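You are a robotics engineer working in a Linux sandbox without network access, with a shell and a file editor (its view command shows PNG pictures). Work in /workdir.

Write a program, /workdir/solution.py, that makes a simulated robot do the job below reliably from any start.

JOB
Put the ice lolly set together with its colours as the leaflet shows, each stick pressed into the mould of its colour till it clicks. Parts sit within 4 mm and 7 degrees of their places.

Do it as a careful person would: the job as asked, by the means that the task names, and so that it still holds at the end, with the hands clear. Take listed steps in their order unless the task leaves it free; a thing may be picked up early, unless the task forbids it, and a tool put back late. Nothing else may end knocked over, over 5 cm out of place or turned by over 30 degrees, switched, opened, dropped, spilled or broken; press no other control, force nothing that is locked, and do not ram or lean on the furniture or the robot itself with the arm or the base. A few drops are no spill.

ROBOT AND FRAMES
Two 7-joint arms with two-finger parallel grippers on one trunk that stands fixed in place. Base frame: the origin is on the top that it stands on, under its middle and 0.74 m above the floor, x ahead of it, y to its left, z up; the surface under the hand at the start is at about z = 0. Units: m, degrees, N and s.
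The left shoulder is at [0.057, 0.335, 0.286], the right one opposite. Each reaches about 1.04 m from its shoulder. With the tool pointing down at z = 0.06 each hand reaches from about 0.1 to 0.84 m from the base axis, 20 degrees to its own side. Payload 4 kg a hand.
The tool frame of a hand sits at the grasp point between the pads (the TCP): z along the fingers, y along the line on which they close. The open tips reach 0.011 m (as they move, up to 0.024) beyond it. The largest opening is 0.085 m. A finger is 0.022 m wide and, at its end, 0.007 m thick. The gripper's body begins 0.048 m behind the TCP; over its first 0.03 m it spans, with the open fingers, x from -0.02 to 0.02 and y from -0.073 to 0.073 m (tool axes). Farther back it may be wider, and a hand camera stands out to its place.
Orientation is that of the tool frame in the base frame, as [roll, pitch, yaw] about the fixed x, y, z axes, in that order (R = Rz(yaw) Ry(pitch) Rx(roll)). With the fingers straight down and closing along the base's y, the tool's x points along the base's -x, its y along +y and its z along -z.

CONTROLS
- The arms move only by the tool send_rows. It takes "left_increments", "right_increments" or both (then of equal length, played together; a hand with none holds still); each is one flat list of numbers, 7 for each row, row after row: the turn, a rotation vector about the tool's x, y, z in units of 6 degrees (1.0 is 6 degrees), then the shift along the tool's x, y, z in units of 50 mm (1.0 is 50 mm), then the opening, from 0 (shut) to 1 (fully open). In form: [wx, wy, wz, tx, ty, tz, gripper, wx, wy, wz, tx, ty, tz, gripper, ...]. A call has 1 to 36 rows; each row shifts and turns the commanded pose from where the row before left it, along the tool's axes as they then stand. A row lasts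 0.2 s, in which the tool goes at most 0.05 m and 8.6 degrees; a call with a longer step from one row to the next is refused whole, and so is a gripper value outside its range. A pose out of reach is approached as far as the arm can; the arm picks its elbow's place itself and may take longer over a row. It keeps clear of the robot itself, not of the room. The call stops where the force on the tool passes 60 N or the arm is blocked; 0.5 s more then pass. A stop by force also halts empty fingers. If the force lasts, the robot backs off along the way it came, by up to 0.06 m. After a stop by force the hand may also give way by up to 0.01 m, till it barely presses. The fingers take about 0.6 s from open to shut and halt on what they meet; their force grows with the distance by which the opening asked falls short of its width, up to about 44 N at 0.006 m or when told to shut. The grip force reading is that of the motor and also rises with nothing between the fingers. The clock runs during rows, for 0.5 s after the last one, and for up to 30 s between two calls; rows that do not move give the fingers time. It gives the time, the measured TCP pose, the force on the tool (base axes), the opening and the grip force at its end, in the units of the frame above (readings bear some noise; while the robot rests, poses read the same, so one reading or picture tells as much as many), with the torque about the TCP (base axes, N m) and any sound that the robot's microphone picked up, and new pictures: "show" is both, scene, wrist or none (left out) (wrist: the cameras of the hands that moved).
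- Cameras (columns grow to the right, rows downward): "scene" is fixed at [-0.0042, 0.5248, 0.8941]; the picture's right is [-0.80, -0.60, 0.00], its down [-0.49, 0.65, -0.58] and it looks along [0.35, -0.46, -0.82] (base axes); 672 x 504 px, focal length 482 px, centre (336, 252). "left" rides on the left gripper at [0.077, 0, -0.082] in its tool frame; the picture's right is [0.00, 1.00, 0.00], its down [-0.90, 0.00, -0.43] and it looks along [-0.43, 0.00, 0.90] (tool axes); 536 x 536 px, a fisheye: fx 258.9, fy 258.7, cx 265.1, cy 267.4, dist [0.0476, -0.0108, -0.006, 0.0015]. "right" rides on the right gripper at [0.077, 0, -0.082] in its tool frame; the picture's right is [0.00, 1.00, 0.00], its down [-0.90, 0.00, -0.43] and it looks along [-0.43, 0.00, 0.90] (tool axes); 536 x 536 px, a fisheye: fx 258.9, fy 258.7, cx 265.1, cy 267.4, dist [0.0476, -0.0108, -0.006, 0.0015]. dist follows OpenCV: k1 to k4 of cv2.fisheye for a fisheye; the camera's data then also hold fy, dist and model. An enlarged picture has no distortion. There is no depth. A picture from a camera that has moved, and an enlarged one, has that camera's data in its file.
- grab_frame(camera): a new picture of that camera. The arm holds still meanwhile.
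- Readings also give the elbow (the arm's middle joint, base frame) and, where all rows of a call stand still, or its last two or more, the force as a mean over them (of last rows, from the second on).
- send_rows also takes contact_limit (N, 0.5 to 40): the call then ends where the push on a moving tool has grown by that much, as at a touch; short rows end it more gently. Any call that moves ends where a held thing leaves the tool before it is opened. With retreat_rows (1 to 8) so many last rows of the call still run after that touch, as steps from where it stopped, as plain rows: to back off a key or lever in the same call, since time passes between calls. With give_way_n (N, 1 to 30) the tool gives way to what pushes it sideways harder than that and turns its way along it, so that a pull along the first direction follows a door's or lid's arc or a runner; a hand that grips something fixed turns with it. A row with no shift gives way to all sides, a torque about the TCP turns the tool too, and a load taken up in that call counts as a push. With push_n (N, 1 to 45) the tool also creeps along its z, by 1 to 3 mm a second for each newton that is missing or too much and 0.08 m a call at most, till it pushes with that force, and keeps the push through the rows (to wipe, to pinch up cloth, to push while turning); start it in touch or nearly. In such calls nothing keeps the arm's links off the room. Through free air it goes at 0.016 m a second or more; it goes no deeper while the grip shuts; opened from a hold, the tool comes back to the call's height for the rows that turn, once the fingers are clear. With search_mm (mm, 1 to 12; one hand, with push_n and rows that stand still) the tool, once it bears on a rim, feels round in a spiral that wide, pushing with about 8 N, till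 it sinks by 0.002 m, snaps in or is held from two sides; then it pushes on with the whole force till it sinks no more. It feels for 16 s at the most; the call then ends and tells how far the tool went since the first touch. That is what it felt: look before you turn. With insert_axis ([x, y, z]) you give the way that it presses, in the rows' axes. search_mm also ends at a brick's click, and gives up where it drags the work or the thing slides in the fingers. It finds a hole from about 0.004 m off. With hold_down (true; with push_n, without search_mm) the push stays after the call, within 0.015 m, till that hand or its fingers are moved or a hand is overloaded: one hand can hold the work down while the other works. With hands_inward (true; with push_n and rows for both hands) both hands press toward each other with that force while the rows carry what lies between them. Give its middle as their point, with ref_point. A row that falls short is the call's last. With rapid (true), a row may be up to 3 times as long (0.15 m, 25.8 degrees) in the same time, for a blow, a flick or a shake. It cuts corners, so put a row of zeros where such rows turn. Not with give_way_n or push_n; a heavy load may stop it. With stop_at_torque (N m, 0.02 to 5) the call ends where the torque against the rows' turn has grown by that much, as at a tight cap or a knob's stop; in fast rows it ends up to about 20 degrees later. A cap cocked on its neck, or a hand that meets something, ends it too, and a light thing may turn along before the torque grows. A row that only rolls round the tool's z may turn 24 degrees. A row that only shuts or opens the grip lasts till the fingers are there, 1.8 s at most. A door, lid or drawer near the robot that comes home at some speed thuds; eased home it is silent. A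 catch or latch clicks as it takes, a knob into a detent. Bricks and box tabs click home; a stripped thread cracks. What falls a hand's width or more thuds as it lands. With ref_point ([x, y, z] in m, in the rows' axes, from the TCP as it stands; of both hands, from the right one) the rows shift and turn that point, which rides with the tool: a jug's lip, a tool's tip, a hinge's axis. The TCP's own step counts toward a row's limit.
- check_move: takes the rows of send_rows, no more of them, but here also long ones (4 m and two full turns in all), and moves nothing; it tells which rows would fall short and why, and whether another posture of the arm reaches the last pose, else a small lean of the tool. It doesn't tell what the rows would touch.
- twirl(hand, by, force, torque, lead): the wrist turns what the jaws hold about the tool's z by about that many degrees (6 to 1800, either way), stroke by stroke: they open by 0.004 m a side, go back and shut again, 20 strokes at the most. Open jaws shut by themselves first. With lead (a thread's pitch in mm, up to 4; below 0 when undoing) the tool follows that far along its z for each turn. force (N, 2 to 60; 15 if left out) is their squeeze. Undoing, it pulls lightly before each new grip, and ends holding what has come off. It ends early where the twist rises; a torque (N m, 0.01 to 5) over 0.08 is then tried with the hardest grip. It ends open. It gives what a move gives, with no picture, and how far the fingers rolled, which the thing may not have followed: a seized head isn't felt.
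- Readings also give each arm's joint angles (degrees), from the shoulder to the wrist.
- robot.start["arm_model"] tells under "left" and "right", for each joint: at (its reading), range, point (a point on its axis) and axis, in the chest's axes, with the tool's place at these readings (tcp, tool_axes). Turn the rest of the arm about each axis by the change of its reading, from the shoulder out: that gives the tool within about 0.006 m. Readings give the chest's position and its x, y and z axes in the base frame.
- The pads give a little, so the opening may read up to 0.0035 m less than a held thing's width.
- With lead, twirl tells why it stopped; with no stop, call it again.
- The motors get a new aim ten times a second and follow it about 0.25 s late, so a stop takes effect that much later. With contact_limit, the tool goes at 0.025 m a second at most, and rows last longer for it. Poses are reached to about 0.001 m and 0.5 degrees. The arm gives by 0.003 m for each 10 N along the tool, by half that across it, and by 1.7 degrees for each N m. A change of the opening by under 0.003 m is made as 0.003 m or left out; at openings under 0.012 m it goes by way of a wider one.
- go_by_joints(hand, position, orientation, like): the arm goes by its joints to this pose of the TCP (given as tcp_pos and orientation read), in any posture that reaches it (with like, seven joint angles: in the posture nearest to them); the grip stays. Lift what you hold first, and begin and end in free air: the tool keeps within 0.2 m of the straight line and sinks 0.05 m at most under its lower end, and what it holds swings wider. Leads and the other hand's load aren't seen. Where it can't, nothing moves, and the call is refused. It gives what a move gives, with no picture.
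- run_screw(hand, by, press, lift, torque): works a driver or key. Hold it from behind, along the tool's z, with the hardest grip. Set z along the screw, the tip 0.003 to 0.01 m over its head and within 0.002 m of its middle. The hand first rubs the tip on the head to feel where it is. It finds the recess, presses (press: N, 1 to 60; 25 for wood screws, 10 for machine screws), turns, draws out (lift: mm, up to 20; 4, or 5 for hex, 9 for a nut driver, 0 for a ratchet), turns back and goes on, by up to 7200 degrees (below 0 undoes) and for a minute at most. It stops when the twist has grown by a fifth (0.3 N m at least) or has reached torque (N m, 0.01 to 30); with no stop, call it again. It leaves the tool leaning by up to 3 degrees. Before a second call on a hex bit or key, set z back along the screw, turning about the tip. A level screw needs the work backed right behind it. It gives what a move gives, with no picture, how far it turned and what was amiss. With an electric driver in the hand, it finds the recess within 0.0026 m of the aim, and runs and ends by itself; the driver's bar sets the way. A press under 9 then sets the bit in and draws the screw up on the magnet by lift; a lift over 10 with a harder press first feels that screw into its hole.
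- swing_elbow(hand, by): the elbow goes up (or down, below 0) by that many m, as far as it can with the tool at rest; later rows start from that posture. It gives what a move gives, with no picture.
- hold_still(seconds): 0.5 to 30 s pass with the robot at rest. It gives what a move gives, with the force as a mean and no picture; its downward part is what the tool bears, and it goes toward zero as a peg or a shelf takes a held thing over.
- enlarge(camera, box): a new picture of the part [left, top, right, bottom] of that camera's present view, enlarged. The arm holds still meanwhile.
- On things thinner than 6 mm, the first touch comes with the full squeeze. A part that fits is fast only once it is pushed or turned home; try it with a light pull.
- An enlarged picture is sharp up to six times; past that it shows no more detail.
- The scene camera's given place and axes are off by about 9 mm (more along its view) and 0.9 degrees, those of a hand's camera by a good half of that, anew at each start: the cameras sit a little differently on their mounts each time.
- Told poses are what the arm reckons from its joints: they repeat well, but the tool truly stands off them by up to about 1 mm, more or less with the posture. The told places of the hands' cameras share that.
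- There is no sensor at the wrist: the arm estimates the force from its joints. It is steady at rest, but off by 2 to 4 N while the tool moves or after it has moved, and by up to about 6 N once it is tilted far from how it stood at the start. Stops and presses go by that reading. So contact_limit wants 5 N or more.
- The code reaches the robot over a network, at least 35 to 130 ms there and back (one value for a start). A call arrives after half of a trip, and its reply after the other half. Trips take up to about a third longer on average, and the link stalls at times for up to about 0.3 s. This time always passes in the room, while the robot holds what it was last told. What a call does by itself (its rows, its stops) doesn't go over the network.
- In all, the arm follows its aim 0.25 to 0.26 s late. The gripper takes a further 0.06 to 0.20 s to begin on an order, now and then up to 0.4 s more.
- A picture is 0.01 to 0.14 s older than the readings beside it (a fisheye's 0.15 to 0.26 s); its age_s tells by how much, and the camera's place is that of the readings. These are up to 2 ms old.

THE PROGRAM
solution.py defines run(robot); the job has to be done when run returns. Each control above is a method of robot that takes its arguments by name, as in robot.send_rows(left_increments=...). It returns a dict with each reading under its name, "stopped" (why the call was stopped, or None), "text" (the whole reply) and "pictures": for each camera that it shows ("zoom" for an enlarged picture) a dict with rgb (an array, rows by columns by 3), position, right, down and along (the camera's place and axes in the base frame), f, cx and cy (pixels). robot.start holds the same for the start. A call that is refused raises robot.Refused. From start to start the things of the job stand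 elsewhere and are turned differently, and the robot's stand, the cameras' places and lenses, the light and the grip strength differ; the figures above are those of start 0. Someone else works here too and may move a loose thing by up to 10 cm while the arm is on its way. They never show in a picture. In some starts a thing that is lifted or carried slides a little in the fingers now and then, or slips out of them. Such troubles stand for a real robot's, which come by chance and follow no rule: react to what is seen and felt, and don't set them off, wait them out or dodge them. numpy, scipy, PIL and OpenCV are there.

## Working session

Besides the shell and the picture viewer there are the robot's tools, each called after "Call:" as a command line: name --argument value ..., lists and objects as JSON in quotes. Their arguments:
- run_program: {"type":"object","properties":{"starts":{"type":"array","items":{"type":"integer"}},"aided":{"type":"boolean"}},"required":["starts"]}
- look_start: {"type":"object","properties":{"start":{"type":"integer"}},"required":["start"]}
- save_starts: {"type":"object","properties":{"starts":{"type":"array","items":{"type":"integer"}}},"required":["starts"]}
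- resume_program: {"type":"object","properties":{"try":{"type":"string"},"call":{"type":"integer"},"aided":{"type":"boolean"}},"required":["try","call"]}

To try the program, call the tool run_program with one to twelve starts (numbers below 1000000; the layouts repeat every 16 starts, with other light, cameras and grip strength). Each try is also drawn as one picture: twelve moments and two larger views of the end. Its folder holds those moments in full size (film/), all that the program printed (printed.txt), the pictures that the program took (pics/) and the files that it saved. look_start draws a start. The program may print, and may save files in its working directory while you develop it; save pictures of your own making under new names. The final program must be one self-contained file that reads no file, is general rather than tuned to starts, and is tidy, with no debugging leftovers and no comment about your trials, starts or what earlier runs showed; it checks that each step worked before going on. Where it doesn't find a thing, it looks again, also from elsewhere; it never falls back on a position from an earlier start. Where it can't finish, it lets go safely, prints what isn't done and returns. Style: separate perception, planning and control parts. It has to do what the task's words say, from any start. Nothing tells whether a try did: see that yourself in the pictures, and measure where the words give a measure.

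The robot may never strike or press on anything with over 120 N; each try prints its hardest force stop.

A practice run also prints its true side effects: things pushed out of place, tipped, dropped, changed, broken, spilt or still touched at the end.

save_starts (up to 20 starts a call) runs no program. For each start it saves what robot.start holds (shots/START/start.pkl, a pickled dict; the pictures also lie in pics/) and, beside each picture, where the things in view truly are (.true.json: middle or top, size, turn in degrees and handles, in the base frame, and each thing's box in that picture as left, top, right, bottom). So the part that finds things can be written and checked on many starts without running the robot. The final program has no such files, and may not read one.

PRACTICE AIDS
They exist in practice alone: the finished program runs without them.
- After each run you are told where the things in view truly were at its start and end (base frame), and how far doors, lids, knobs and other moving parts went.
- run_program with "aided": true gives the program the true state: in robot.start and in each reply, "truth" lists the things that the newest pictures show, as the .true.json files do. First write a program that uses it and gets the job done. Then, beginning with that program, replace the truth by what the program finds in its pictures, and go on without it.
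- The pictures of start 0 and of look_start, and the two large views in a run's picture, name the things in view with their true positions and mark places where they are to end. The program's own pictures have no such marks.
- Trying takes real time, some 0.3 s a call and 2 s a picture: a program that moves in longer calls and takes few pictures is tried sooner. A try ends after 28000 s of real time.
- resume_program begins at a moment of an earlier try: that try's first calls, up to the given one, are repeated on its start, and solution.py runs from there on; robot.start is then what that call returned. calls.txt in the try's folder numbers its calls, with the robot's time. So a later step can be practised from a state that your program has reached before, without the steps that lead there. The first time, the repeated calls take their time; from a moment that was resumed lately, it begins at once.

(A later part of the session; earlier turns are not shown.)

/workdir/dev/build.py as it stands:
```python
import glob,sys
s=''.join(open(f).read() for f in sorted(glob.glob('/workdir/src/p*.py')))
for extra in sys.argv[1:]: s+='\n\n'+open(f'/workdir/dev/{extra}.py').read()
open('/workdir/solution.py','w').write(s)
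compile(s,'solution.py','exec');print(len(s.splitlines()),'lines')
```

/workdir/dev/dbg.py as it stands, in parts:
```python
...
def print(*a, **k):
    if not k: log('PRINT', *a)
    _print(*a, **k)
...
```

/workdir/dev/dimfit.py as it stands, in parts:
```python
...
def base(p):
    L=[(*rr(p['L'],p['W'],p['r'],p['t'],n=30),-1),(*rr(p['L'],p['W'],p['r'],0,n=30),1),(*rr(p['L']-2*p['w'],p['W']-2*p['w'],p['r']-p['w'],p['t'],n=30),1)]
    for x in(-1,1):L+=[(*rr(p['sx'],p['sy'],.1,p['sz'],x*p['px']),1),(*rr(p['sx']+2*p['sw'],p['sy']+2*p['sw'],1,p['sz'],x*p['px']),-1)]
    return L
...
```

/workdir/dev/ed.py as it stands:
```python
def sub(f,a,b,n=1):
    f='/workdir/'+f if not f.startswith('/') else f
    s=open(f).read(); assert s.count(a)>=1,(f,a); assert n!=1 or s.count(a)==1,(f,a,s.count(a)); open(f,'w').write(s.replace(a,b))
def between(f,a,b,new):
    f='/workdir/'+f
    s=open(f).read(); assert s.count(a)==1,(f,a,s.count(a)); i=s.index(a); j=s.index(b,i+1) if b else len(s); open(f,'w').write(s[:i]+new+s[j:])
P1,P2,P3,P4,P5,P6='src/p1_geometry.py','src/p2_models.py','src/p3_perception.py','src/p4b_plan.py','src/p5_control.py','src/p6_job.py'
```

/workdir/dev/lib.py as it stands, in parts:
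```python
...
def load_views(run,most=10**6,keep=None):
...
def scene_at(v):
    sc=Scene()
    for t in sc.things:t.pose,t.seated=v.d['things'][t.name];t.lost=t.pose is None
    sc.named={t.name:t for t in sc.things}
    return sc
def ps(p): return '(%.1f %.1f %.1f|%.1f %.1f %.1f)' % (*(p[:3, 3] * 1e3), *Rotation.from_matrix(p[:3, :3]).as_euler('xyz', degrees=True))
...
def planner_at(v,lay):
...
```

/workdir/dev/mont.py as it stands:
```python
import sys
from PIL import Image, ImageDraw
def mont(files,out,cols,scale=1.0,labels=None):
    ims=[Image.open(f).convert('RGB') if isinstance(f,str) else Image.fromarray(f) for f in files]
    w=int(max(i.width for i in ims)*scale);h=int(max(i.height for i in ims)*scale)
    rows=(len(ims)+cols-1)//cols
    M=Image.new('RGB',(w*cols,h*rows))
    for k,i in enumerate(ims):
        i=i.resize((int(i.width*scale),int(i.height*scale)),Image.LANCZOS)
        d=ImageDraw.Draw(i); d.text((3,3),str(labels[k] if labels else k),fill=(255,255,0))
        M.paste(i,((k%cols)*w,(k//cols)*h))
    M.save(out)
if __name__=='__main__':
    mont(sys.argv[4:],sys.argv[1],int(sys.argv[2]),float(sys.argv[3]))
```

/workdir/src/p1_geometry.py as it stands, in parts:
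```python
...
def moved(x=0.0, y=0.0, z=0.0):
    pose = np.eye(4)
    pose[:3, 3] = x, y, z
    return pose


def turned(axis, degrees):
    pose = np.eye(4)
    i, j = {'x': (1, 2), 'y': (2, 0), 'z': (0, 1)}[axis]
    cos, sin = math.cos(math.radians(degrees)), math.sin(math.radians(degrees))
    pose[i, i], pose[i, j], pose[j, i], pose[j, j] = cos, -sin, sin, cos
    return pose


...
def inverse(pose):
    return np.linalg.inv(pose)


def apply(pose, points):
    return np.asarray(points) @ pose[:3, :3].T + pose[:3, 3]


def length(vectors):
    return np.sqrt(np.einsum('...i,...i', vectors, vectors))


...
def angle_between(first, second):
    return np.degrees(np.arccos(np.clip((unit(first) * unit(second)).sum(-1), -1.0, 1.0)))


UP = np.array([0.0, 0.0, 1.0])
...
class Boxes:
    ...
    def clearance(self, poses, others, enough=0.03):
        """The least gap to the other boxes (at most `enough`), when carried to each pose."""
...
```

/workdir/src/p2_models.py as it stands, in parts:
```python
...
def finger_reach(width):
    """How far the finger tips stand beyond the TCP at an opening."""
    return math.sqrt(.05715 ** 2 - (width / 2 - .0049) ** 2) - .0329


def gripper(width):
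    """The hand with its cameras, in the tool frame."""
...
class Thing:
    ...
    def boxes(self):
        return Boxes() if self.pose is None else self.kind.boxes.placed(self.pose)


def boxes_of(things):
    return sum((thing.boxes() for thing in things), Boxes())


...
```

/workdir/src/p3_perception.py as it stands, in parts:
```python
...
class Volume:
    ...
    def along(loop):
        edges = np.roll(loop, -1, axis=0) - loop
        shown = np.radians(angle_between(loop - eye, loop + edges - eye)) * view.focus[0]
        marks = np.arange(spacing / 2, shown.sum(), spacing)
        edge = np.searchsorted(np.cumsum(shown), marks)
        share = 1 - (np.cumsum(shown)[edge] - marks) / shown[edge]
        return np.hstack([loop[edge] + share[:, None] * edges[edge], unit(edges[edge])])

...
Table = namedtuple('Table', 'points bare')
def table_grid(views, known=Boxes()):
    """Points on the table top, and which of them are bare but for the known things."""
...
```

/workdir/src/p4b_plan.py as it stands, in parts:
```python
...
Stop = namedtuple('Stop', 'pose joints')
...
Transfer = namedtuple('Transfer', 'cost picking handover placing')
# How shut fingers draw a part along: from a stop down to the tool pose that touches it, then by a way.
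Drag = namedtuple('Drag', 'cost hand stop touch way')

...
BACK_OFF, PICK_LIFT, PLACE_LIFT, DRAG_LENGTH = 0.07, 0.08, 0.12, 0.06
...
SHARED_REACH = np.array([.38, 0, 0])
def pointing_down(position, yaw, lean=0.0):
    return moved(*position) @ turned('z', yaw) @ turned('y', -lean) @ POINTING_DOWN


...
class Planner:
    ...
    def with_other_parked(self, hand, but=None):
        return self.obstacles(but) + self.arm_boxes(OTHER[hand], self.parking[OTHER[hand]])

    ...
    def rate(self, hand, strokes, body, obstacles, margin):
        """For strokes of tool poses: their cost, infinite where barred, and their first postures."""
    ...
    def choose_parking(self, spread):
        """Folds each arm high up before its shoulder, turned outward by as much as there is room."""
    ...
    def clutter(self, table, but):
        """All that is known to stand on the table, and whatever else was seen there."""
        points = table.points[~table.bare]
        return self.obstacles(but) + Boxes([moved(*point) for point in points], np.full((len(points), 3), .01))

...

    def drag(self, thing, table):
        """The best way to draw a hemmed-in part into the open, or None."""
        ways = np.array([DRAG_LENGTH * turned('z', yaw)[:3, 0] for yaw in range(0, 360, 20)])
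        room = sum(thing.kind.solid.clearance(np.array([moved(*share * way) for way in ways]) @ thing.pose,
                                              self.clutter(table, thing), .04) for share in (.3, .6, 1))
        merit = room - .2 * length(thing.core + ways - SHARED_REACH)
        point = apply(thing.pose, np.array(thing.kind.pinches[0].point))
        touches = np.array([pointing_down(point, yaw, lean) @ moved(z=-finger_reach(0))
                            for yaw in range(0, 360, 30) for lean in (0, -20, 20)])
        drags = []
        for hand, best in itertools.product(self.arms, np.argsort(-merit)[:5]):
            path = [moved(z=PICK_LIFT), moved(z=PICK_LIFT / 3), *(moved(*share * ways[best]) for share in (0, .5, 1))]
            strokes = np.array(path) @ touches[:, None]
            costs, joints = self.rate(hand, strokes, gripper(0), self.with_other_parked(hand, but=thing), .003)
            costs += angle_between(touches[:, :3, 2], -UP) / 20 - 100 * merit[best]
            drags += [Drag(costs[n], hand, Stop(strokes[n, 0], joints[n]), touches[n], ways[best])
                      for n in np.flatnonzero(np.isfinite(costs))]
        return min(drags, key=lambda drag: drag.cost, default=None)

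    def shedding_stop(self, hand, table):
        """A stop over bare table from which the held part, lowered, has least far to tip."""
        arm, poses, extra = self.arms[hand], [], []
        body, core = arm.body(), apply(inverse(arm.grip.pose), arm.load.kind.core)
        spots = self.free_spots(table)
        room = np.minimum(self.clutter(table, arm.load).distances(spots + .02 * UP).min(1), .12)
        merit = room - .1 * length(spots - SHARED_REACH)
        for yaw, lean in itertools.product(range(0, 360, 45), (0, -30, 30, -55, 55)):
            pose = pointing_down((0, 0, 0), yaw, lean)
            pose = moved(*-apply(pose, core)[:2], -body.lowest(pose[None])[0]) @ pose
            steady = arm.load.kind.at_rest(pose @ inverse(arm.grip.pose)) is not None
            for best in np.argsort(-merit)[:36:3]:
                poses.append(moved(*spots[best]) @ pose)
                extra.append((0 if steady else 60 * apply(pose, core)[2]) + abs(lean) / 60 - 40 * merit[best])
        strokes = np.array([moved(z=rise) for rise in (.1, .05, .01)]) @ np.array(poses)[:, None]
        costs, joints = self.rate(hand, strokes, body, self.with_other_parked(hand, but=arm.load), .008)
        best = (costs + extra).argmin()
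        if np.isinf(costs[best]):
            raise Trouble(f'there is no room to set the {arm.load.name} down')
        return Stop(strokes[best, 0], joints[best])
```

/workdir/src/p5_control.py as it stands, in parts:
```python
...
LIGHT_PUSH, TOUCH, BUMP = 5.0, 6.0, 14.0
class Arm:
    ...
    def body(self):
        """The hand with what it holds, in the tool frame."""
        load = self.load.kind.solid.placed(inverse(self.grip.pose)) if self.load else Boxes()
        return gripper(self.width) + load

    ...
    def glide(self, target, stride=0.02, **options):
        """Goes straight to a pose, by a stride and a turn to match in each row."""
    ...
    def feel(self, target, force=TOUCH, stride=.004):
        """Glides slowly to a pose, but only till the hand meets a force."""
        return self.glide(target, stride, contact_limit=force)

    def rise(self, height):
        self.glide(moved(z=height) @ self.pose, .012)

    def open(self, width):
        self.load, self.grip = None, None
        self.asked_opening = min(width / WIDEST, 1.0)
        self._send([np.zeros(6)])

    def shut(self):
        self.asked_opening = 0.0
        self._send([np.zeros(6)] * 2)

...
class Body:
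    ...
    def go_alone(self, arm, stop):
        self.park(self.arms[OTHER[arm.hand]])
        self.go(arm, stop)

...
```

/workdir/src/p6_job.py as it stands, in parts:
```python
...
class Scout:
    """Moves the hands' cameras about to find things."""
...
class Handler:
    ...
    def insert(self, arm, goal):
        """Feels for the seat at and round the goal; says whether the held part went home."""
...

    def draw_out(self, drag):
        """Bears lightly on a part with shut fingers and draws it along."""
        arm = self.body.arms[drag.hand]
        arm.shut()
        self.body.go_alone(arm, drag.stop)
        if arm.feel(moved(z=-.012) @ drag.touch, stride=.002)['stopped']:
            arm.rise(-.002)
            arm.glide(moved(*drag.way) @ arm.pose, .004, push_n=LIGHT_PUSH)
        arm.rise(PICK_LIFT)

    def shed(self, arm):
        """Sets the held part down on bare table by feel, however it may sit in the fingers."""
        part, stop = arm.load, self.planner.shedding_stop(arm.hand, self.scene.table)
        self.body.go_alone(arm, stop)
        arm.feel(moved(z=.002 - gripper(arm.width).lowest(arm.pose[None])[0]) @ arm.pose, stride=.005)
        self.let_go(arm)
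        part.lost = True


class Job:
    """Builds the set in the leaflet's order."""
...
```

View /tmp/m.png

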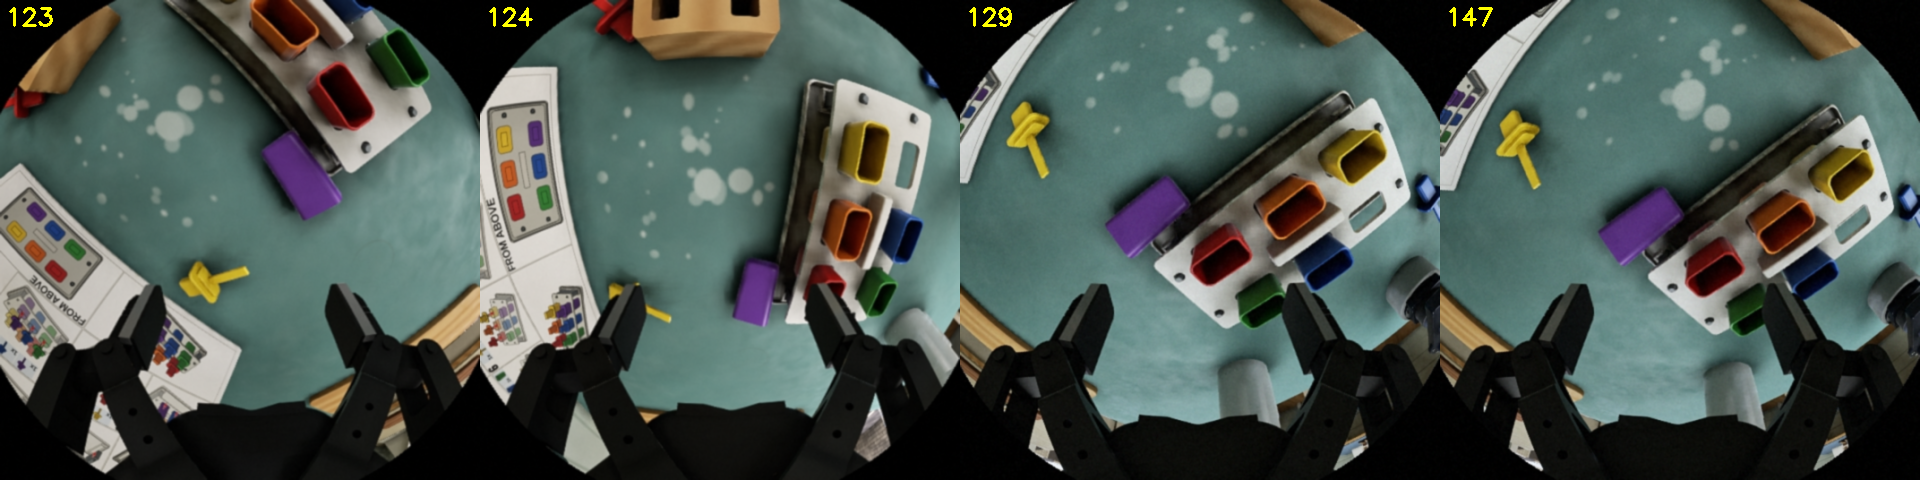

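```bash
cd /workdir && ls dev; cat dev/lib.py; cat dev/stress.py; sed -n 1,176p src/p1_geometry.py | grep -n "def clearance" -A22
```

```text
build.py
cal
colstat.py
crop.py
dbg.py
dimfit.py
ed.py
explib.py
fake.py
geofit.py
geofit2.py
geofit3.py
geofit4.py
lib.py
mont.py
nudges.py
show.py
stays.py
stress.py
summ.py
t11.py
t16.py
trust.py
why.py
x_dims.py
x_end.py
x_survey.py
xdrag.py
import glob,pickle,json,sys,time
sys.path.insert(0,'/workdir/dev')
from mont import mont
for f in sorted(glob.glob('/workdir/src/p*.py')): exec(compile(open(f).read(),f,'exec'))
def tool(r,h):
    T=moved(*r[h+'_tcp_pos']);T[:3,:3]=Rotation.from_euler('xyz',r[h+'_orientation'],degrees=True).as_matrix();return T
PAL=np.array([[60,110,105],[0,200,200],[0,0,0],[128,128,128],[200,170,170],[255,255,255],[190,150,100],[255,0,0],[255,130,0],[255,255,0],[0,220,0],[0,60,255],[170,0,220]],np.uint8)
def draw(view,fits,scale=1,crop=None):
    im=cv2.resize(np.clip(view.image,0,255).astype(np.uint8),None,fx=scale,fy=scale,interpolation=cv2.INTER_CUBIC)
    for f in fits:
        p,w,_=outline(view,f.thing.kind,f.pose,3)
        if not len(p): continue
        hid=view.hidden(p,f.others)
        for q,h in zip(view.pixels(p),hid):
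            if view.framing(q): cv2.circle(im,tuple(int(z) for z in ((q+.5)*scale-.5)*16),10+2*scale,(0,255,255) if h else (255,0,255),-1,cv2.LINE_AA,4)
    return im
KINDS={'base':BASE,'end':END,'rack':RACK,'mould':MOULD,'stick':STICK}
CENTRE={'base':.0075,'end':.028,'rack':.0135,'mould':.04,'stick':-.010}
def true_pose(t):
    k=t['name'].split()[-1]
    return moved(*t['centre'])@turned('z',t['yaw'])@turned('x',t['tilt'])@moved(z=-CENTRE[k])
def truths(s):
    out={}
    for c in ('scene','left','right'):
        for t in json.load(open(f'/workdir/shots/{s%16}/pics/000_{c}.true.json'))['things']: out[(t['name'],tuple(t['centre']))]=t
    return list(out.values())
def survey(s):
    S=pickle.load(open(glob.glob(f'/workdir/runs/0[01][09]_start{s}/survey.pkl')[0],'rb'))
    start=pickle.load(open(f'/workdir/shots/{s}/start.pkl','rb'))
    R=dict(start);arms={h:Arm(None,h,R) for h in ('left','right')};P=Planner(start,arms,[]);V=[]
    for d in S:
        R.update(d['R']);h=d['hand']
        v=View(d['pic'],arms[h].mount,STAND+gripper(arms[h].width).placed(arms[h].pose)+P.arm_boxes(OTHER[h]));v.tag=d['tag'];v.hand=h;v.pic=d['pic'];V.append(v)
    return V,arms,P
def true_things(s):
    out=[]
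    for t in truths(s):
        w=t['name'].split();k=KINDS[w[-1]];th=Thing(k,{'base':'white','rack':'white','end':'grey'}.get(w[-1],w[0]));th.pose=true_pose(t);th.truth=t;out.append(th)
    return out
def err(a,b,kind):
    c=moved(z=CENTRE[kind.name])
    return min((difference(a@c,b@r@c) for r in (np.eye(4),HALF_TURN)),key=lambda d:d[1])

def load_views(run,most=10**6,keep=None):
    out=[None];f=open(f'/workdir/runs/{run}/views.pkl','rb');mounts={}
    while len(out)<=most:
        try:d=pickle.load(f)
        except EOFError:break
        if keep and not keep(len(out),d): out.append(None);continue
        v=View.__new__(View);v.told,v.focus,v.centre,v.distortion=d['told'],d['focus'],d['centre'],d['distortion']
        v.mount=mounts.setdefault(d['hand'],Slack(.006,.6));v.mount.shift=d['mount'];v.sway=Slack(.001,.15);v.blockers=Boxes(*d['blockers'])
        v.image=cv2.imdecode(d['image'],1).astype(np.float32);v.gains=d.get('gains',None)
        if v.gains is None:v.gains=balance(v.image)
        v.labels=labelled(v.image*v.gains);v.grain=math.sqrt(max(v.focus[0]/FISHEYE_FOCUS,1.0));v.d=d;v.enlarged_for=None;v.no=len(out);v.hand=d['hand'];v.tool=d['tool'];out.append(v)
    return out
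def scene_at(v):
    sc=Scene()
    for t in sc.things:t.pose,t.seated=v.d['things'][t.name];t.lost=t.pose is None
    sc.named={t.name:t for t in sc.things}
    return sc
def ps(p): return '(%.1f %.1f %.1f|%.1f %.1f %.1f)' % (*(p[:3, 3] * 1e3), *Rotation.from_matrix(p[:3, :3]).as_euler('xyz', degrees=True))
U=np.array([1e3,1e3,1e3,57.3,57.3,57.3]);U7=np.append(U,1)
np.set_printoptions(precision=1,suppress=True,linewidth=200)
def recal(V,n0=13):
    sc=scene_at(V[n0]);S=V[1:13]
    for k in range(2):
        fits=[Fit(t,levelled(t.pose),S,sc.others(t)) for t in sc.landmarks[-3:]]
        adjust(fits,(6,4,3,2,2),[*{v.mount for v in S},*(v.sway for v in S)])
        for f in fits:f.thing.pose=f.pose
def planner_at(v,lay):
    start=pickle.load(open(f'/workdir/shots/{lay%16}/start.pkl','rb'));S=scene_at(v);R=dict(start);arms={h:Arm(None,h,R) for h in SIDE};P=Planner(start,arms,S.things)
    def put(h,pose,j): R[h+'_tcp_pos']=pose[:3,3];R[h+'_orientation']=Rotation.from_matrix(pose[:3,:3]).as_euler('xyz',degrees=True);R[h+'_joint angles']=j
    ld=v.d['load'] and S.named[v.d['load']]
    if ld: keep,ld.pose=ld.pose,None
    P.choose_parking(60);P.put=put
    for h,j in v.d['joints'].items(): put(h,v.tool if h==v.hand else P.linkages[h].forward(j[None])[2][0],j)
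    R[v.hand+'_gripper_width']=v.d['width']
    if ld: arms[v.hand].hold(ld,keep)
    return S,P
def stand_at(v):
    sc=scene_at(v)
    for p in sc.parts:
        p.seat=inverse(sc.base.pose)@p.pose if p.seated else None
    for c in COLOURS:
        if sc.moulds[c].seated and not sc.sticks[c].seated: sc.sticks[c].seat=moved(z=MOULD_HEIGHT)@sc.moulds[c].seat
    return sc
# ---- practice only: lets parts go at random early in a carry ----
_RNG = [None]; _DROPS = Counter()
_old_travel = Arm.travel
def _travel(self, stop, linkage):
    if _RNG[0] is None: _RNG[0] = np.random.default_rng(int(abs(self.robot.start['pictures']['left']['rgb'].sum())) % 100000)
    r = _RNG[0]
    if self.load and _STATE.get('grab') != _STATE.get('seen'):
        _STATE['seen'] = _STATE.get('grab')
        if r.random() < {STICK: .4, MOULD: .3, END: .3, RACK: .3}[self.load.kind] and _DROPS[self.load.name] < 2 and _DROPS.total() < 9:
            J = np.linspace(self.joints, stop.joints, 60); T = linkage.forward(J)[2]
            way = np.cumsum(length(np.diff(T[:, :3, 3], axis=0, prepend=T[:1, :3, 3])))
            k = max(1, int(min(np.searchsorted(way, r.uniform(0, .25)), 59)))
            _old_travel(self, Stop(T[k], J[k]), linkage)
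            _DROPS[self.load.name] += 1; log('STRESS drop', self.load.name, _ps(self.load.pose))
            self.robot.send_rows(**{f'{self.hand}_increments': [0.] * 6 + [min(1., (self.width + .014) / WIDEST)] + ([0.] * 6 + [min(1., (self.width + .014) / WIDEST)]) * 3})
            self.robot.send_rows(**{f'{self.hand}_increments': [0.] * 14})
    return _old_travel(self, stop, linkage)
Arm.travel = _travel
_wrap(Arm, 'shut', after=lambda s, *a: _STATE.update(grab=_STATE.get('grab', 0) + 1))
def _truth(self, r, dt, thing, views):
    rep = _STATE.get('truth') or {}
    key = {'first end': 'stand end', 'second end': 'stand end', 'rack': 'mould rack', 'base': 'lolly stand base'}.get(thing.name, thing.name.replace(' ', ' lolly '))
    log('  TRUTH', key, rep.get(key), 'mine', thing.pose is not None and _ps(thing.pose))
_wrap(Scout, 'locate', after=_truth)
_old_get = _Robot.__getattr__
def _get(s, name):
    f = _old_get(s, name)
    def call(**k):
        rep = f(**k)
        t = rep.get('truth')
        if t:
            for x in (t.get('things', []) if isinstance(t, dict) else t):
                if isinstance(x, dict) and 'name' in x: _STATE.setdefault('truth', {})[x['name']] = (x.get('centre'), x.get('yaw'), x.get('tilt'))
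        return rep
    return call
_Robot.__getattr__ = _get
def print(*a, **k):
    if k: _print(*a, **k)
    else:
        log('PRINT', *a)
        if not a[0].startswith(('Trying', 'Looking')): _print(*a)
144:    def clearance(self, poses, others, enough=0.03):
145-        """The least gap to the other boxes (at most `enough`), when carried to each pose."""
146-        gaps = np.full(len(poses), enough)
147-        if not len(others.poses):
148-            return gaps
149-        carried = poses[:, None] @ self.poses
150-        rough = others.distances(carried[..., :3, 3]) - length(self.halves)[:, None]
151-        at, mine, theirs = np.nonzero(rough < enough)
152-        np.minimum.at(gaps, at, separation(carried[at, mine], self.halves[mine],
153-                                           others.poses[theirs], others.halves[theirs]))
154-        return gaps
155-
156-
157-def box(xs, ys, zs):
158-    """One box between the given bounds."""
159-    bounds = np.array([xs, ys, zs], float)
160-    return Boxes(moved(*bounds.mean(1)), np.abs(bounds[:, 1] - bounds[:, 0]) / 2)
161-
162-
163-def separation(poses_a, a, poses_b, b):
164-    """The gaps between pairs of boxes along their best separating axis; negative in overlap."""
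165-    rot = np.einsum('pji,pjk->pik', poses_a[:, :3, :3], poses_b[:, :3, :3])
166-    way = np.einsum('pji,pj->pi', poses_a[:, :3, :3], poses_b[:, :3, 3] - poses_a[:, :3, 3])
```

```bash
cd /workdir && sed -n 400,660p src/p3_perception.py
```

```text
        so_far = np.concatenate([item.shift for item in free]) / spread
        step, noise = np.zeros(len(spread)), max(1.0, reach / 2)
        for scale in (1.5, 1, .7, .5, .5):
            weighted = rows.T / (noise ** 2 + ((offsets - rows @ step) / scale) ** 2)
            step = np.linalg.solve(weighted @ rows + np.eye(len(step)), weighted @ offsets - so_far)
        for item, shift in zip(free, np.split((so_far + step) * spread, np.cumsum([len(item.shift) for item in free]))):
            item.shift = shift


class Scene:
    """The things on the table, each where it was last seen."""

    FAIR, GOOD, SURE = 0.35, 0.5, 0.65

    def __init__(self):
        self.leaflet = Thing(LEAFLET, 'paper', 'leaflet')
        self.block = Thing(BLOCK, 'wood', 'draining block')
        self.base, self.rack = Thing(BASE, 'white', 'base'), Thing(RACK, 'white', 'rack')
        self.ends = [Thing(END, 'grey', f'{which} end') for which in ('first', 'second')]
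        self.moulds = {colour: Thing(MOULD, colour) for colour in COLOURS}
        self.sticks = {colour: Thing(STICK, colour) for colour in COLOURS}
        self.parts = [self.base, self.rack, *self.moulds.values(), *self.sticks.values(), *self.ends]
        self.things = [self.leaflet, self.block, *self.parts]
        self.landmarks = [self.leaflet, self.block, self.rack, self.base]
        self.table = None

    @property
    def anchor(self):
        """The part by which the half-built stand is best seen."""
        return self.rack if self.rack.seated else self.base

    def riders(self, thing, pose):
        """The parts that go along if a thing comes to a pose, each with its own new pose."""
        if not (thing.seated and thing is self.anchor):
            return {}
        base = nearest_twin(levelled(pose), self.base.pose)
        return {part: base @ part.seat for part in self.parts if part.seated}

    def others(self, thing, small_too=True):
        """The boxes of all things that stay behind if one is moved."""
        riders = self.riders(thing, np.eye(4))
        return boxes_of(other for other in self.things if other is not thing and other not in riders
                        and not other.lost and (small_too or not other.kind.small))

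    def note(self, thing, pose):
        """Notes where a thing is, which cannot be lower than on the table; a tilted rack is not seated."""
        pose = moved(z=max(0, -apply(pose, thing.kind.points)[:, 2].min() - .0005)) @ pose
        if thing is self.rack and angle_between(pose[:3, 2], UP) > 8:
            thing.seated = False
        for part, place in (self.riders(thing, pose) or {thing: pose}).items():
            part.pose, part.lost = place, False

    def fitted(self, thing, pose, views, spread=RESTING, reaches=(10, 6, 4, 3, 2), pivot=None):
        carried = [part.kind.boxes.placed(place) for part, place in self.riders(thing, pose).items()
                   if part is not thing]
        fit = Fit(thing, pose, views, sum(carried, self.others(thing)), spread, pivot)
        adjust([fit], reaches)
        return fit

    def refit(self, thing, views):
        """The best match for a thing close to where it was last seen."""
        rest = thing.pose if thing.seated else thing.kind.at_rest(thing.pose)
        fits = [self.fitted(thing, rest, views, RESTING, (14, 10, 6, 4, 3, 2))] if rest is not None else []
        if not thing.seated and not any(fit.quality > .75 for fit in fits):
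            fits.append(self.fitted(thing, thing.pose, views, LOOSE / 3, (14, 10, 6, 4, 3, 2)))
        return max(fits, key=Fit.merit)

    def support(self, fit):
        """How well the coloured parts match if the stand is where a fit of its anchor has it."""
        fits = [self.fitted(part, place, fit.views, SEATED, (3, 2))
                for part, place in self.riders(fit.thing, fit.pose).items() if part.colour in COLOURS]
        return sum(other.quality * len(other.misses) for other in fits) / sum((len(other.misses) for other in fits), 1)

    def follow_stand(self, views):
        """Notes where the stand is, if the views show it plainly near its last place; says whether they do."""
        anchor = self.anchor
        fit = self.refit(anchor, views)
        if fit.quality < .8:
            # The edges of rack and base run side by side, and a wide search may take one for the other.
            near = [self.fitted(anchor, anchor.pose @ moved(*offset), views, RESTING, (4, 3, 2, 2))
                    for offset in STAND_SHIFTS]
            fit = max([fit, *near], key=lambda fit: fit.quality + self.support(fit))
        plain = fit.quality > self.GOOD and fit.firmness > self.FAIR
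        if plain:
            self.note(anchor, fit.pose)
        return plain

    def mouth(self, colour, views, least):
        """The x and y of a seated mould's opening, if the views show it well enough; else None."""
        fit = self.fitted(self.moulds[colour], self.moulds[colour].pose, views, SEATED)
        return tuple(apply(fit.pose, MOULD_HEIGHT * UP)[:2]) if fit.quality > least else None

    def held_fit(self, thing, tool, views, spread):
        """The best match for a part between the fingers, where it may have swung, rocked or slid."""
        unchanged = best = self.fitted(thing, thing.pose, views, spread, (5, 4, 3, 2, 2), tool)
        for changes in (SMALL_SLIPS, LARGE_SLIPS):
            poses = [tool @ turned('y', swing) @ turned('x', rock) @ moved(z=slide) @ inverse(tool) @ thing.pose
                     for swing, rock, slide in changes]
            fits = [self.fitted(thing, pose, views, spread, (14, 10, 7, 5, 4, 3, 2), tool) for pose in poses]
            best = max([best, *fits], key=lambda fit: fit.quality + fit.firmness + .1 * (fit is unchanged))
            if best.quality > self.GOOD and best.firmness > self.GOOD:
                break
        return best

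    def plausible(self, fit):
        """Whether a fitted thing is in a seat, or over the table and not sunk into it or anything as large."""
        kind, poses, core = fit.thing.kind, fit.pose[None], apply(fit.pose, fit.thing.kind.core)
        if any(length(apply(seat, kind.core) - core) < .003 for seat in self.empty_seats(kind)):
            return True
        if self.table and length((self.table.points - core)[:, :2]).min() > .1:
            return False
        gap = kind.solid.clearance(poses, self.others(fit.thing, kind.small))[0]
        return min(kind.solid.lowest(poses)[0], gap) > -1.7 * kind.cell

    def empty_seats(self, kind):
        """The poses in which a part of a kind could have fallen into a place on the stand."""
        return [self.base.pose @ part.seat for part in self.parts
                if part.kind is kind and self.base.seated and not part.seated]

    def best_fit(self, thing, views, centre=TABLE_MIDDLE, radius=TABLE_RADIUS, anywhere=False):
        """The best match for a thing within a radius, lying flat or else leaning; or None."""
        kind = thing.kind
        fallen = anywhere and kind.pinches
        levels = ((thing.seat[2, 3],) if thing.seated else ANY_LEVELS if fallen
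                  else (0.0, IN_BLOCK_LEVEL) if kind is STICK else (0.0,))
        reaches = (6, 4, 3, 2) if kind.small else (20, 14, 10, 6, 4, 3)
        poses = guesses(views, thing, centre, radius, STAND + self.others(thing, kind.small),
                        kind.attitudes if fallen else kind.rests, levels)
        fits = []
        for pose in poses[:8 + 12 * anywhere] + self.empty_seats(kind):
            fits.append(self.fitted(thing, pose, views, RESTING, (10, *reaches)))
            if (kind.small or fallen) and .2 < fits[-1].quality < .8:
                fits.append(self.fitted(thing, fits[-1].pose, views, LOOSE, (10, 8, *reaches)))
            fits = list(filter(self.plausible, fits))
            if any(fit.quality > .8 for fit in fits):
                break
        best = max(fits, key=Fit.merit, default=None)
        if best and kind.small and best.quality < self.SURE:
            fit = self.fitted(thing, best.pose @ kind.flip, views, LOOSE, (10, 8, *reaches))
            best = max(filter(self.plausible, (best, fit)), key=Fit.merit)
        for along, across, turn in SHAKES if best and not kind.small else ():
            if best.quality < self.SURE:
                pose = best.pose @ moved(along * kind.radius, across * kind.radius) @ turned('z', turn)
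                fit = self.fitted(thing, pose, views, RESTING, (30, 20, *reaches))
                best = max(filter(self.plausible, (best, fit)), key=Fit.merit)
        return best

    def find(self, thing, views, least, **where):
        """Searches for a thing and notes where it is; says whether it was found."""
        fit = self.best_fit(thing, views, **where)
        if fit and fit.quality > least:
            self.note(thing, fit.pose)
        return bool(fit and fit.quality > least)

    def absent(self, things, view):
        """Those of the things that the view should show plainly, but doesn't."""
        near = [thing for thing in things if thing.pose is not None and length(thing.core - view.pose[:3, 3]) < .35]
        fits = [self.fitted(thing, thing.pose, [view], RESTING, (8, 5, 3, 2)) for thing in near]
        return [fit.thing for fit in fits if len(fit.misses) > 40 and fit.shown > .5 and fit.quality < .25]

    def calibrate(self, views):
        """Works out how the cameras sit on the hands, from the large things seen from all sides."""
        fits = [Fit(thing, levelled(thing.pose), views, self.others(thing))
                for thing in self.landmarks if thing.pose is not None]
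        adjust(fits[-3:], (14, 10, 6, 4, 3, 2), [*{view.mount for view in views}, *(view.sway for view in views)])
        for fit in fits[:-3]:
            adjust([fit])
        for fit in fits:
            fit.thing.pose, fit.thing.lost = (fit.pose, False) if fit.quality > self.SURE else (None, True)

    def find_landmarks(self, views):
        """Finds the large things, each of which helps to set the cameras right for the next."""
        for thing in self.landmarks * 3:
            if thing.lost and self.find(thing, views, .25):
                self.calibrate(views)

    def colour_order(self, views):
        """The colours of the six places as the leaflet shows them; None if they are not clear."""
        patches = apply(self.leaflet.pose, KEY_PATCHES[:, None] + np.outer([-.007, 0, .007], X_AXIS)).reshape(-1, 3)
        views = [view for view in views if not view.hidden(patches, self.others(self.leaflet)).any()
                 and (view.pose[:3, 3] - patches[0]) @ (self.leaflet.pose @ LEAFLET_LEAN)[:3, 1] < -.1]
        if not views:
            return None
        votes = np.array([evidence(views, colour, patches).reshape(6, -1).mean(1) for colour in COLOURS])
        order = [COLOURS[best] for best in votes.argmax(0)]
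        return order if len(set(order)) == len(COLOURS) and votes.max(0).min() > .3 else None

    def assign_seats(self, order):
        """Gives each part its seat, with the leaflet's back row away from the reader; returns them in order."""
        if not -135 < wrapped(heading(self.base.pose) - heading(self.leaflet.pose)) < 45:
            self.base.pose = self.base.pose @ HALF_TURN
        self.base.seated = True
        self.ends.sort(key=lambda end: apply(inverse(self.base.pose), end.core)[0])
        for end, x in zip(self.ends, (-END_X, END_X)):
            end.seat = moved(x, 0, FLOOR_Z)
        self.rack.seat = moved(z=RACK_Z)
        for colour, (y, x) in zip(order, itertools.product((MOULD_Y, -MOULD_Y), (-MOULD_X, 0, MOULD_X))):
            self.moulds[colour].seat = moved(x, y, FLOOR_Z)
            self.sticks[colour].seat = moved(x, y, FLOOR_Z + MOULD_HEIGHT)
        middles_first = [order[place] for place in (1, 0, 2, 4, 3, 5)]
        return [*self.ends, self.rack, *map(self.moulds.get, middles_first), *map(self.sticks.get, middles_first)]

    def lying_on_stand(self):
        """The loose parts that lie where the stand is to rise."""
        room = box((-.131, .131), (-.064, .064), (0, .15))
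        return [part for part in self.parts if not part.seated and not part.lost
                and room.clearance(self.base.pose[None], part.boxes())[0] < -.003]

    def in_seat(self, part, views):
        """Whether the views show a part in its seat; None if they don't show enough of that place."""
        seat = self.base.pose @ part.seat
        tight, loose = (self.fitted(part, seat, views, spread) for spread in (SEATED, LOOSE / 3))
        sunk = loose.shift[2] < -.003
        fit = tight if sunk else max(tight, loose, key=Fit.merit)
        offset = apply(fit.pose, part.kind.core) - apply(seat, part.kind.core)
        if fit.quality > self.GOOD:
            return bool(length(offset[:2]) < (.0045 if part.kind is END else .007)
                        and -.008 < offset[2] < .004 and difference(fit.pose, seat)[1] < 7)
        return False if len(fit.misses) > 40 and fit.shown > .5 and fit.quality < .25 else None

    def seat(self, part):
        part.pose, part.seated, part.lost = self.base.pose @ part.seat, True, False
        part.has_been_seated = True

    def check_seats(self, parts, views):
        """Counts those of the seated parts as lost that the views show to be out of their seats."""
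        for part in parts:
            if part.seated and self.in_seat(part, views) is False:
                part.seated, part.lost = False, True

    def check_stand(self, views):
        """Checks the seats from the top down; a part in its seat vouches for what is under it."""
        self.check_seats(self.sticks.values(), views)
        self.check_seats([self.moulds[colour] for colour in COLOURS if not self.sticks[colour].seated], views)
        self.check_seats([] if self.rack.seated else self.ends, views)


Table = namedtuple('Table', 'points bare')


def table_grid(views, known=Boxes()):
    """Points on the table top, and which of them are bare but for the known things."""
    span = np.arange(-TABLE_RADIUS, TABLE_RADIUS, .02)
    points = TABLE_MIDDLE + np.stack(np.meshgrid(span, span, [0.0]), axis=-1).reshape(-1, 3)
    bare = evidence(views, 'table', points)
    inside = Delaunay(points[bare > .6, :2]).find_simplex(points[:, :2]) >= 0
    shaded = np.mean([view.hidden(points, known) for view in views], axis=0) - np.mean(
        [view.hidden(points, Boxes()) for view in views], axis=0)
    bare = (bare + 2 * shaded > .3) | (known.distances(points).min(1, initial=1.0) < .015)
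    bare &= binary_erosion(inside.reshape(len(span), -1), iterations=3).ravel()
    return Table(points[inside], bare[inside])


def exposure(views, points, boxes):
    """How well each point has been seen: more for nearer and more frontal views."""
    total = np.zeros(len(points))
    for view in views:
        rays = points - view.pose[:3, 3]
        shown = (angle_between(rays, view.pose[:3, 2]) < 55) & ~view.hidden(points, boxes)
        total += shown * (.3 / length(rays)) ** 3
    return total
```

```bash
cd /workdir && cat dev/xdrag.py; cat dev/ed.py; python - <<'E'
exec(open('/workdir/dev/ed.py').read())
between(P4,'    def drag(self, thing, table):','    def shedding_stop(','''    def drag(self, thing, table):
        """A good way to get a hemmed-in part into the open with shut fingers, not always the same; or None."""
        ways = np.array([DRAG_LENGTH * turned('z', yaw)[:3, 0] for yaw in range(0, 360, 20)])
        room = sum(thing.kind.solid.clearance(np.array([moved(*share * way) for way in ways]) @ thing.pose,
                                              self.clutter(table, thing), .04) for share in (.3, .6, 1))
        merit = room - .2 * length(thing.core + ways - SHARED_REACH) + self.chance.uniform(0, .02, len(ways))
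        stances = np.array([pointing_down((0, 0, 0), yaw, lean) @ moved(z=-finger_reach(0))
                            for yaw in range(0, 360, 30) for lean in (0, -20, 20)])
        on_top = moved(*apply(thing.pose, np.array(thing.kind.pinches[0].point))) @ stances
        drags = []
        for best in np.argsort(-merit)[:8]:
            spots = [moved(*(thing.core - share * ways[best])[:2], z) for share in np.arange(.3, 2.6, .15)
                     for z in (.006, .016) if z < thing.top - .004]
            behind = (np.reshape(spots, (-1, 1, 4, 4)) @ stances).reshape(-1, 4, 4)
            behind = behind[abs(gripper(0).clearance(behind, thing.boxes()) - .008) < .005]
            touches, shoving = np.vstack([on_top, behind]), np.repeat([False, True], [len(on_top), len(behind)])
            path = [moved(z=PICK_LIFT), moved(z=PICK_LIFT / 3), *(moved(*share * ways[best]) for share in (0, .5, 1))]
            strokes = np.array(path) @ touches[:, None]
            for hand in self.arms:
                costs, joints = self.rate(hand, strokes, gripper(0), self.with_other_parked(hand, but=thing), .003)
                costs += angle_between(touches[:, :3, 2], -UP) / 20 - 100 * merit[best] - 4 * shoving
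                drags += [Drag(costs[n], hand, Stop(strokes[n, 0], joints[n]), touches[n], ways[best], shoving[n])
                          for n in np.flatnonzero(np.isfinite(costs))]
        return min(drags, key=lambda drag: drag.cost, default=None)

''')
sub(P4,"""# How shut fingers draw a part along: from a stop down to the tool pose that touches it, then by a way.
Drag = namedtuple('Drag', 'cost hand stop touch way')""","""# How shut fingers move a part: from a stop down to a tool pose on it or, if shoving, behind it; then by a way.
Drag = namedtuple('Drag', 'cost hand stop touch way shoving')""")
between(P6,'    def draw_out(self, drag):','    def shed(','''    def draw_out(self, drag):
        """Shoves a part along with shut fingers, or bears lightly on it and draws it along."""
        arm = self.body.arms[drag.hand]
        arm.shut()
        self.body.go_alone(arm, drag.stop)
        if arm.feel(moved(z=0 if drag.shoving else -.012) @ drag.touch, stride=.002)['stopped']:
            arm.rise(-.002)
            arm.glide(moved(*drag.way) @ arm.pose, .004, push_n=LIGHT_PUSH)
        elif drag.shoving:
            arm.feel(moved(*drag.way) @ arm.pose)
        arm.rise(PICK_LIFT)

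''')
E
grep -n "def between" -A8 dev/ed.py; grep -n "def shedding_stop" src/p4b_plan.py; grep -n "def shed" src/p6_job.py
```

```text
def _build(self):
    self.scene.assign_seats(self.scout.survey(self.robot.start))
    done=Counter()
    for part in self.scene.parts[2:]:
        if part.core[2] < .035 and done[part.kind] < 2:
            done[part.kind]+=1
            d=self.planner.drag(part,self.scene.table)
            before=part.pose
            if not d: print('no drag',part.name); continue
            self.handler.draw_out(d); self.start_afresh(part); self.scout.find_lost()
            print(part.name,d.hand,'way',d.way*1e3,'lean %.0f'%angle_between(d.touch[:3,2],-UP),_ps(before),_ps(part.pose))
Job.build=_build
def sub(f,a,b,n=1):
    f='/workdir/'+f if not f.startswith('/') else f
    s=open(f).read(); assert s.count(a)>=1,(f,a); assert n!=1 or s.count(a)==1,(f,a,s.count(a)); open(f,'w').write(s.replace(a,b))
def between(f,a,b,new):
    f='/workdir/'+f
    s=open(f).read(); assert s.count(a)==1,(f,a,s.count(a)); i=s.index(a); j=s.index(b,i+1) if b else len(s); open(f,'w').write(s[:i]+new+s[j:])
P1,P2,P3,P4,P5,P6='src/p1_geometry.py','src/p2_models.py','src/p3_perception.py','src/p4b_plan.py','src/p5_control.py','src/p6_job.py'
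4:def between(f,a,b,new):
5-    f='/workdir/'+f
6-    s=open(f).read(); assert s.count(a)==1,(f,a,s.count(a)); i=s.index(a); j=s.index(b,i+1) if b else len(s); open(f,'w').write(s[:i]+new+s[j:])
7-P1,P2,P3,P4,P5,P6='src/p1_geometry.py','src/p2_models.py','src/p3_perception.py','src/p4b_plan.py','src/p5_control.py','src/p6_job.py'
391:    def shedding_stop(self, hand, table):
333:    def shed(self, arm):
```

```bash
cd /workdir && python - <<'E'
exec(open('/workdir/dev/ed.py').read())
sub(P6,"""        if arm.feel(moved(z=0 if drag.shoving else -.012) @ drag.touch, stride=.002)['stopped']:
            arm.rise(-.002)
            arm.glide(moved(*drag.way) @ arm.pose, .004, push_n=LIGHT_PUSH)
        elif drag.shoving:
            arm.feel(moved(*drag.way) @ arm.pose)
""","""        if drag.shoving:
            if not arm.feel(drag.touch, stride=.002)['stopped']:
                arm.feel(moved(*drag.way) @ arm.pose)
        elif arm.feel(moved(z=-.012) @ drag.touch, stride=.002)['stopped']:
            arm.rise(-.002)
            arm.glide(moved(*drag.way) @ arm.pose, .004, push_n=LIGHT_PUSH)
""")
E
cat > /tmp/td.py <<'E'
import sys;sys.path.insert(0,'/workdir/dev')
from lib import *
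V=load_views('027_start73',131,keep=lambda n,d:n<=13 or n in(125,130))
for no in (125,130):
    S,P=planner_at(V[no],73)
    table=table_grid(V[1:13],boxes_of(scene_at(V[13]).parts))
    th=S.named['purple mould'];print(ps(th.pose),ps(S.base.pose))
    for k in range(4):
        t=time.time();d=P.drag(th,table)
        print(d and (round(d.cost,1),d.hand,d.shoving,d.way*1e3,ps(d.touch@moved(z=finger_reach(0)))),'%.1fs'%(time.time()-t))
E
OMP_NUM_THREADS=1 python /tmp/td.py
```

```text
(360.4 167.1 15.0|87.7 -14.2 174.0) (270.8 106.7 0.0|0.0 0.0 -94.7)
(np.float64(-5.4), 'left', np.True_, array([ 46. , -38.6,   0. ]), '(319.0 267.2 16.0|180.0 20.0 30.0)') 0.9s
(np.float64(-4.8), 'right', np.True_, array([ 30., -52.,   0.]), '(344.7 265.6 16.0|180.0 0.0 -0.0)') 1.1s
(np.float64(-5.4), 'left', np.True_, array([ 46. , -38.6,   0. ]), '(319.0 267.2 16.0|180.0 20.0 30.0)') 1.0s
(np.float64(-5.1), 'left', np.True_, array([ 56.4, -20.5,   0. ]), '(316.5 245.1 16.0|180.0 20.0 60.0)') 0.9s
(362.0 163.4 14.9|87.0 0.0 173.9) (272.1 104.1 0.0|0.0 0.0 -94.8)
(np.float64(-5.3), 'left', np.True_, array([ 46. , -38.6,   0. ]), '(327.1 257.7 16.0|180.0 20.0 60.0)') 0.9s
(np.float64(-5.2), 'right', np.True_, array([ 30., -52.,   0.]), '(345.9 262.0 16.0|180.0 0.0 -0.0)') 0.9s
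(np.float64(-5.3), 'left', np.True_, array([ 46. , -38.6,   0. ]), '(327.1 257.7 16.0|180.0 20.0 60.0)') 0.9s
(np.float64(-5.8), 'left', np.True_, array([ 56.4, -20.5,   0. ]), '(317.7 241.5 16.0|180.0 20.0 60.0)') 0.9s
```

```bash
cd /workdir && cat > dev/mkres.py <<'E'
# usage: mkres.py RUN VIEWNO  -> dev/xres.py, a harness that takes the scene from that view of that run
import sys,base64,zlib;sys.path.insert(0,'/workdir/dev')
from lib import *
run,no=sys.argv[1],int(sys.argv[2])
V=load_views(run,no,keep=lambda n,d:n<=13 or n>=no-12)
table=table_grid(V[1:13],boxes_of(scene_at(V[13]).parts))
mounts={}
for v in V:
    if v: mounts[v.hand]=v.d['mount']
sc=scene_at(V[no])
ends=[e.name for e in sorted(sc.ends,key=lambda e:apply(inverse(sc.base.pose),e.core)[0])]
state=dict(things=V[no].d['things'],mounts=mounts,table=tuple(table))
blob=base64.b64encode(zlib.compress(pickle.dumps(state))).decode()
open('/workdir/dev/xres.py','w').write('''
import base64, zlib
def _survey(self, start):
    st = pickle.loads(zlib.decompress(base64.b64decode(%r)))
    for t in self.scene.things:
        t.pose, t.seated = st['things'][t.name]; t.lost = False; t.has_been_seated = t.seated
    self.scene.table = Table(*st['table'])
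    for h, m in st['mounts'].items(): self.body.arms[h].mount.shift = m
    self.planner.choose_parking(60)
    return ['red', 'orange', 'yellow', 'green', 'blue', 'purple']
Scout.survey = _survey
_old_install = Job.install
def _install(self, part):
    _old_install(self, part)
    if part.name == %r: raise SystemError('enough')
Job.install = _install
''' % (blob,sys.argv[3]))
E
OMP_NUM_THREADS=1 python dev/mkres.py 027_start73 125 "purple mould" && python dev/build.py dbg xres && sed -n 400,410p runs/027_start73/calls.txt | cut -c1-150
```

```text
2281 lines
400 658.5 s go_by_joints
401 660.8 s go_by_joints
402 660.9 s grab_frame
403 662.6 s go_by_joints
404 666.4 s go_by_joints
405 666.5 s grab_frame
406 686.1 s send_rows
407 691.0 s go_by_joints
408 694.4 s go_by_joints
409 697.6 s go_by_joints
410 703.7 s send_rows
```

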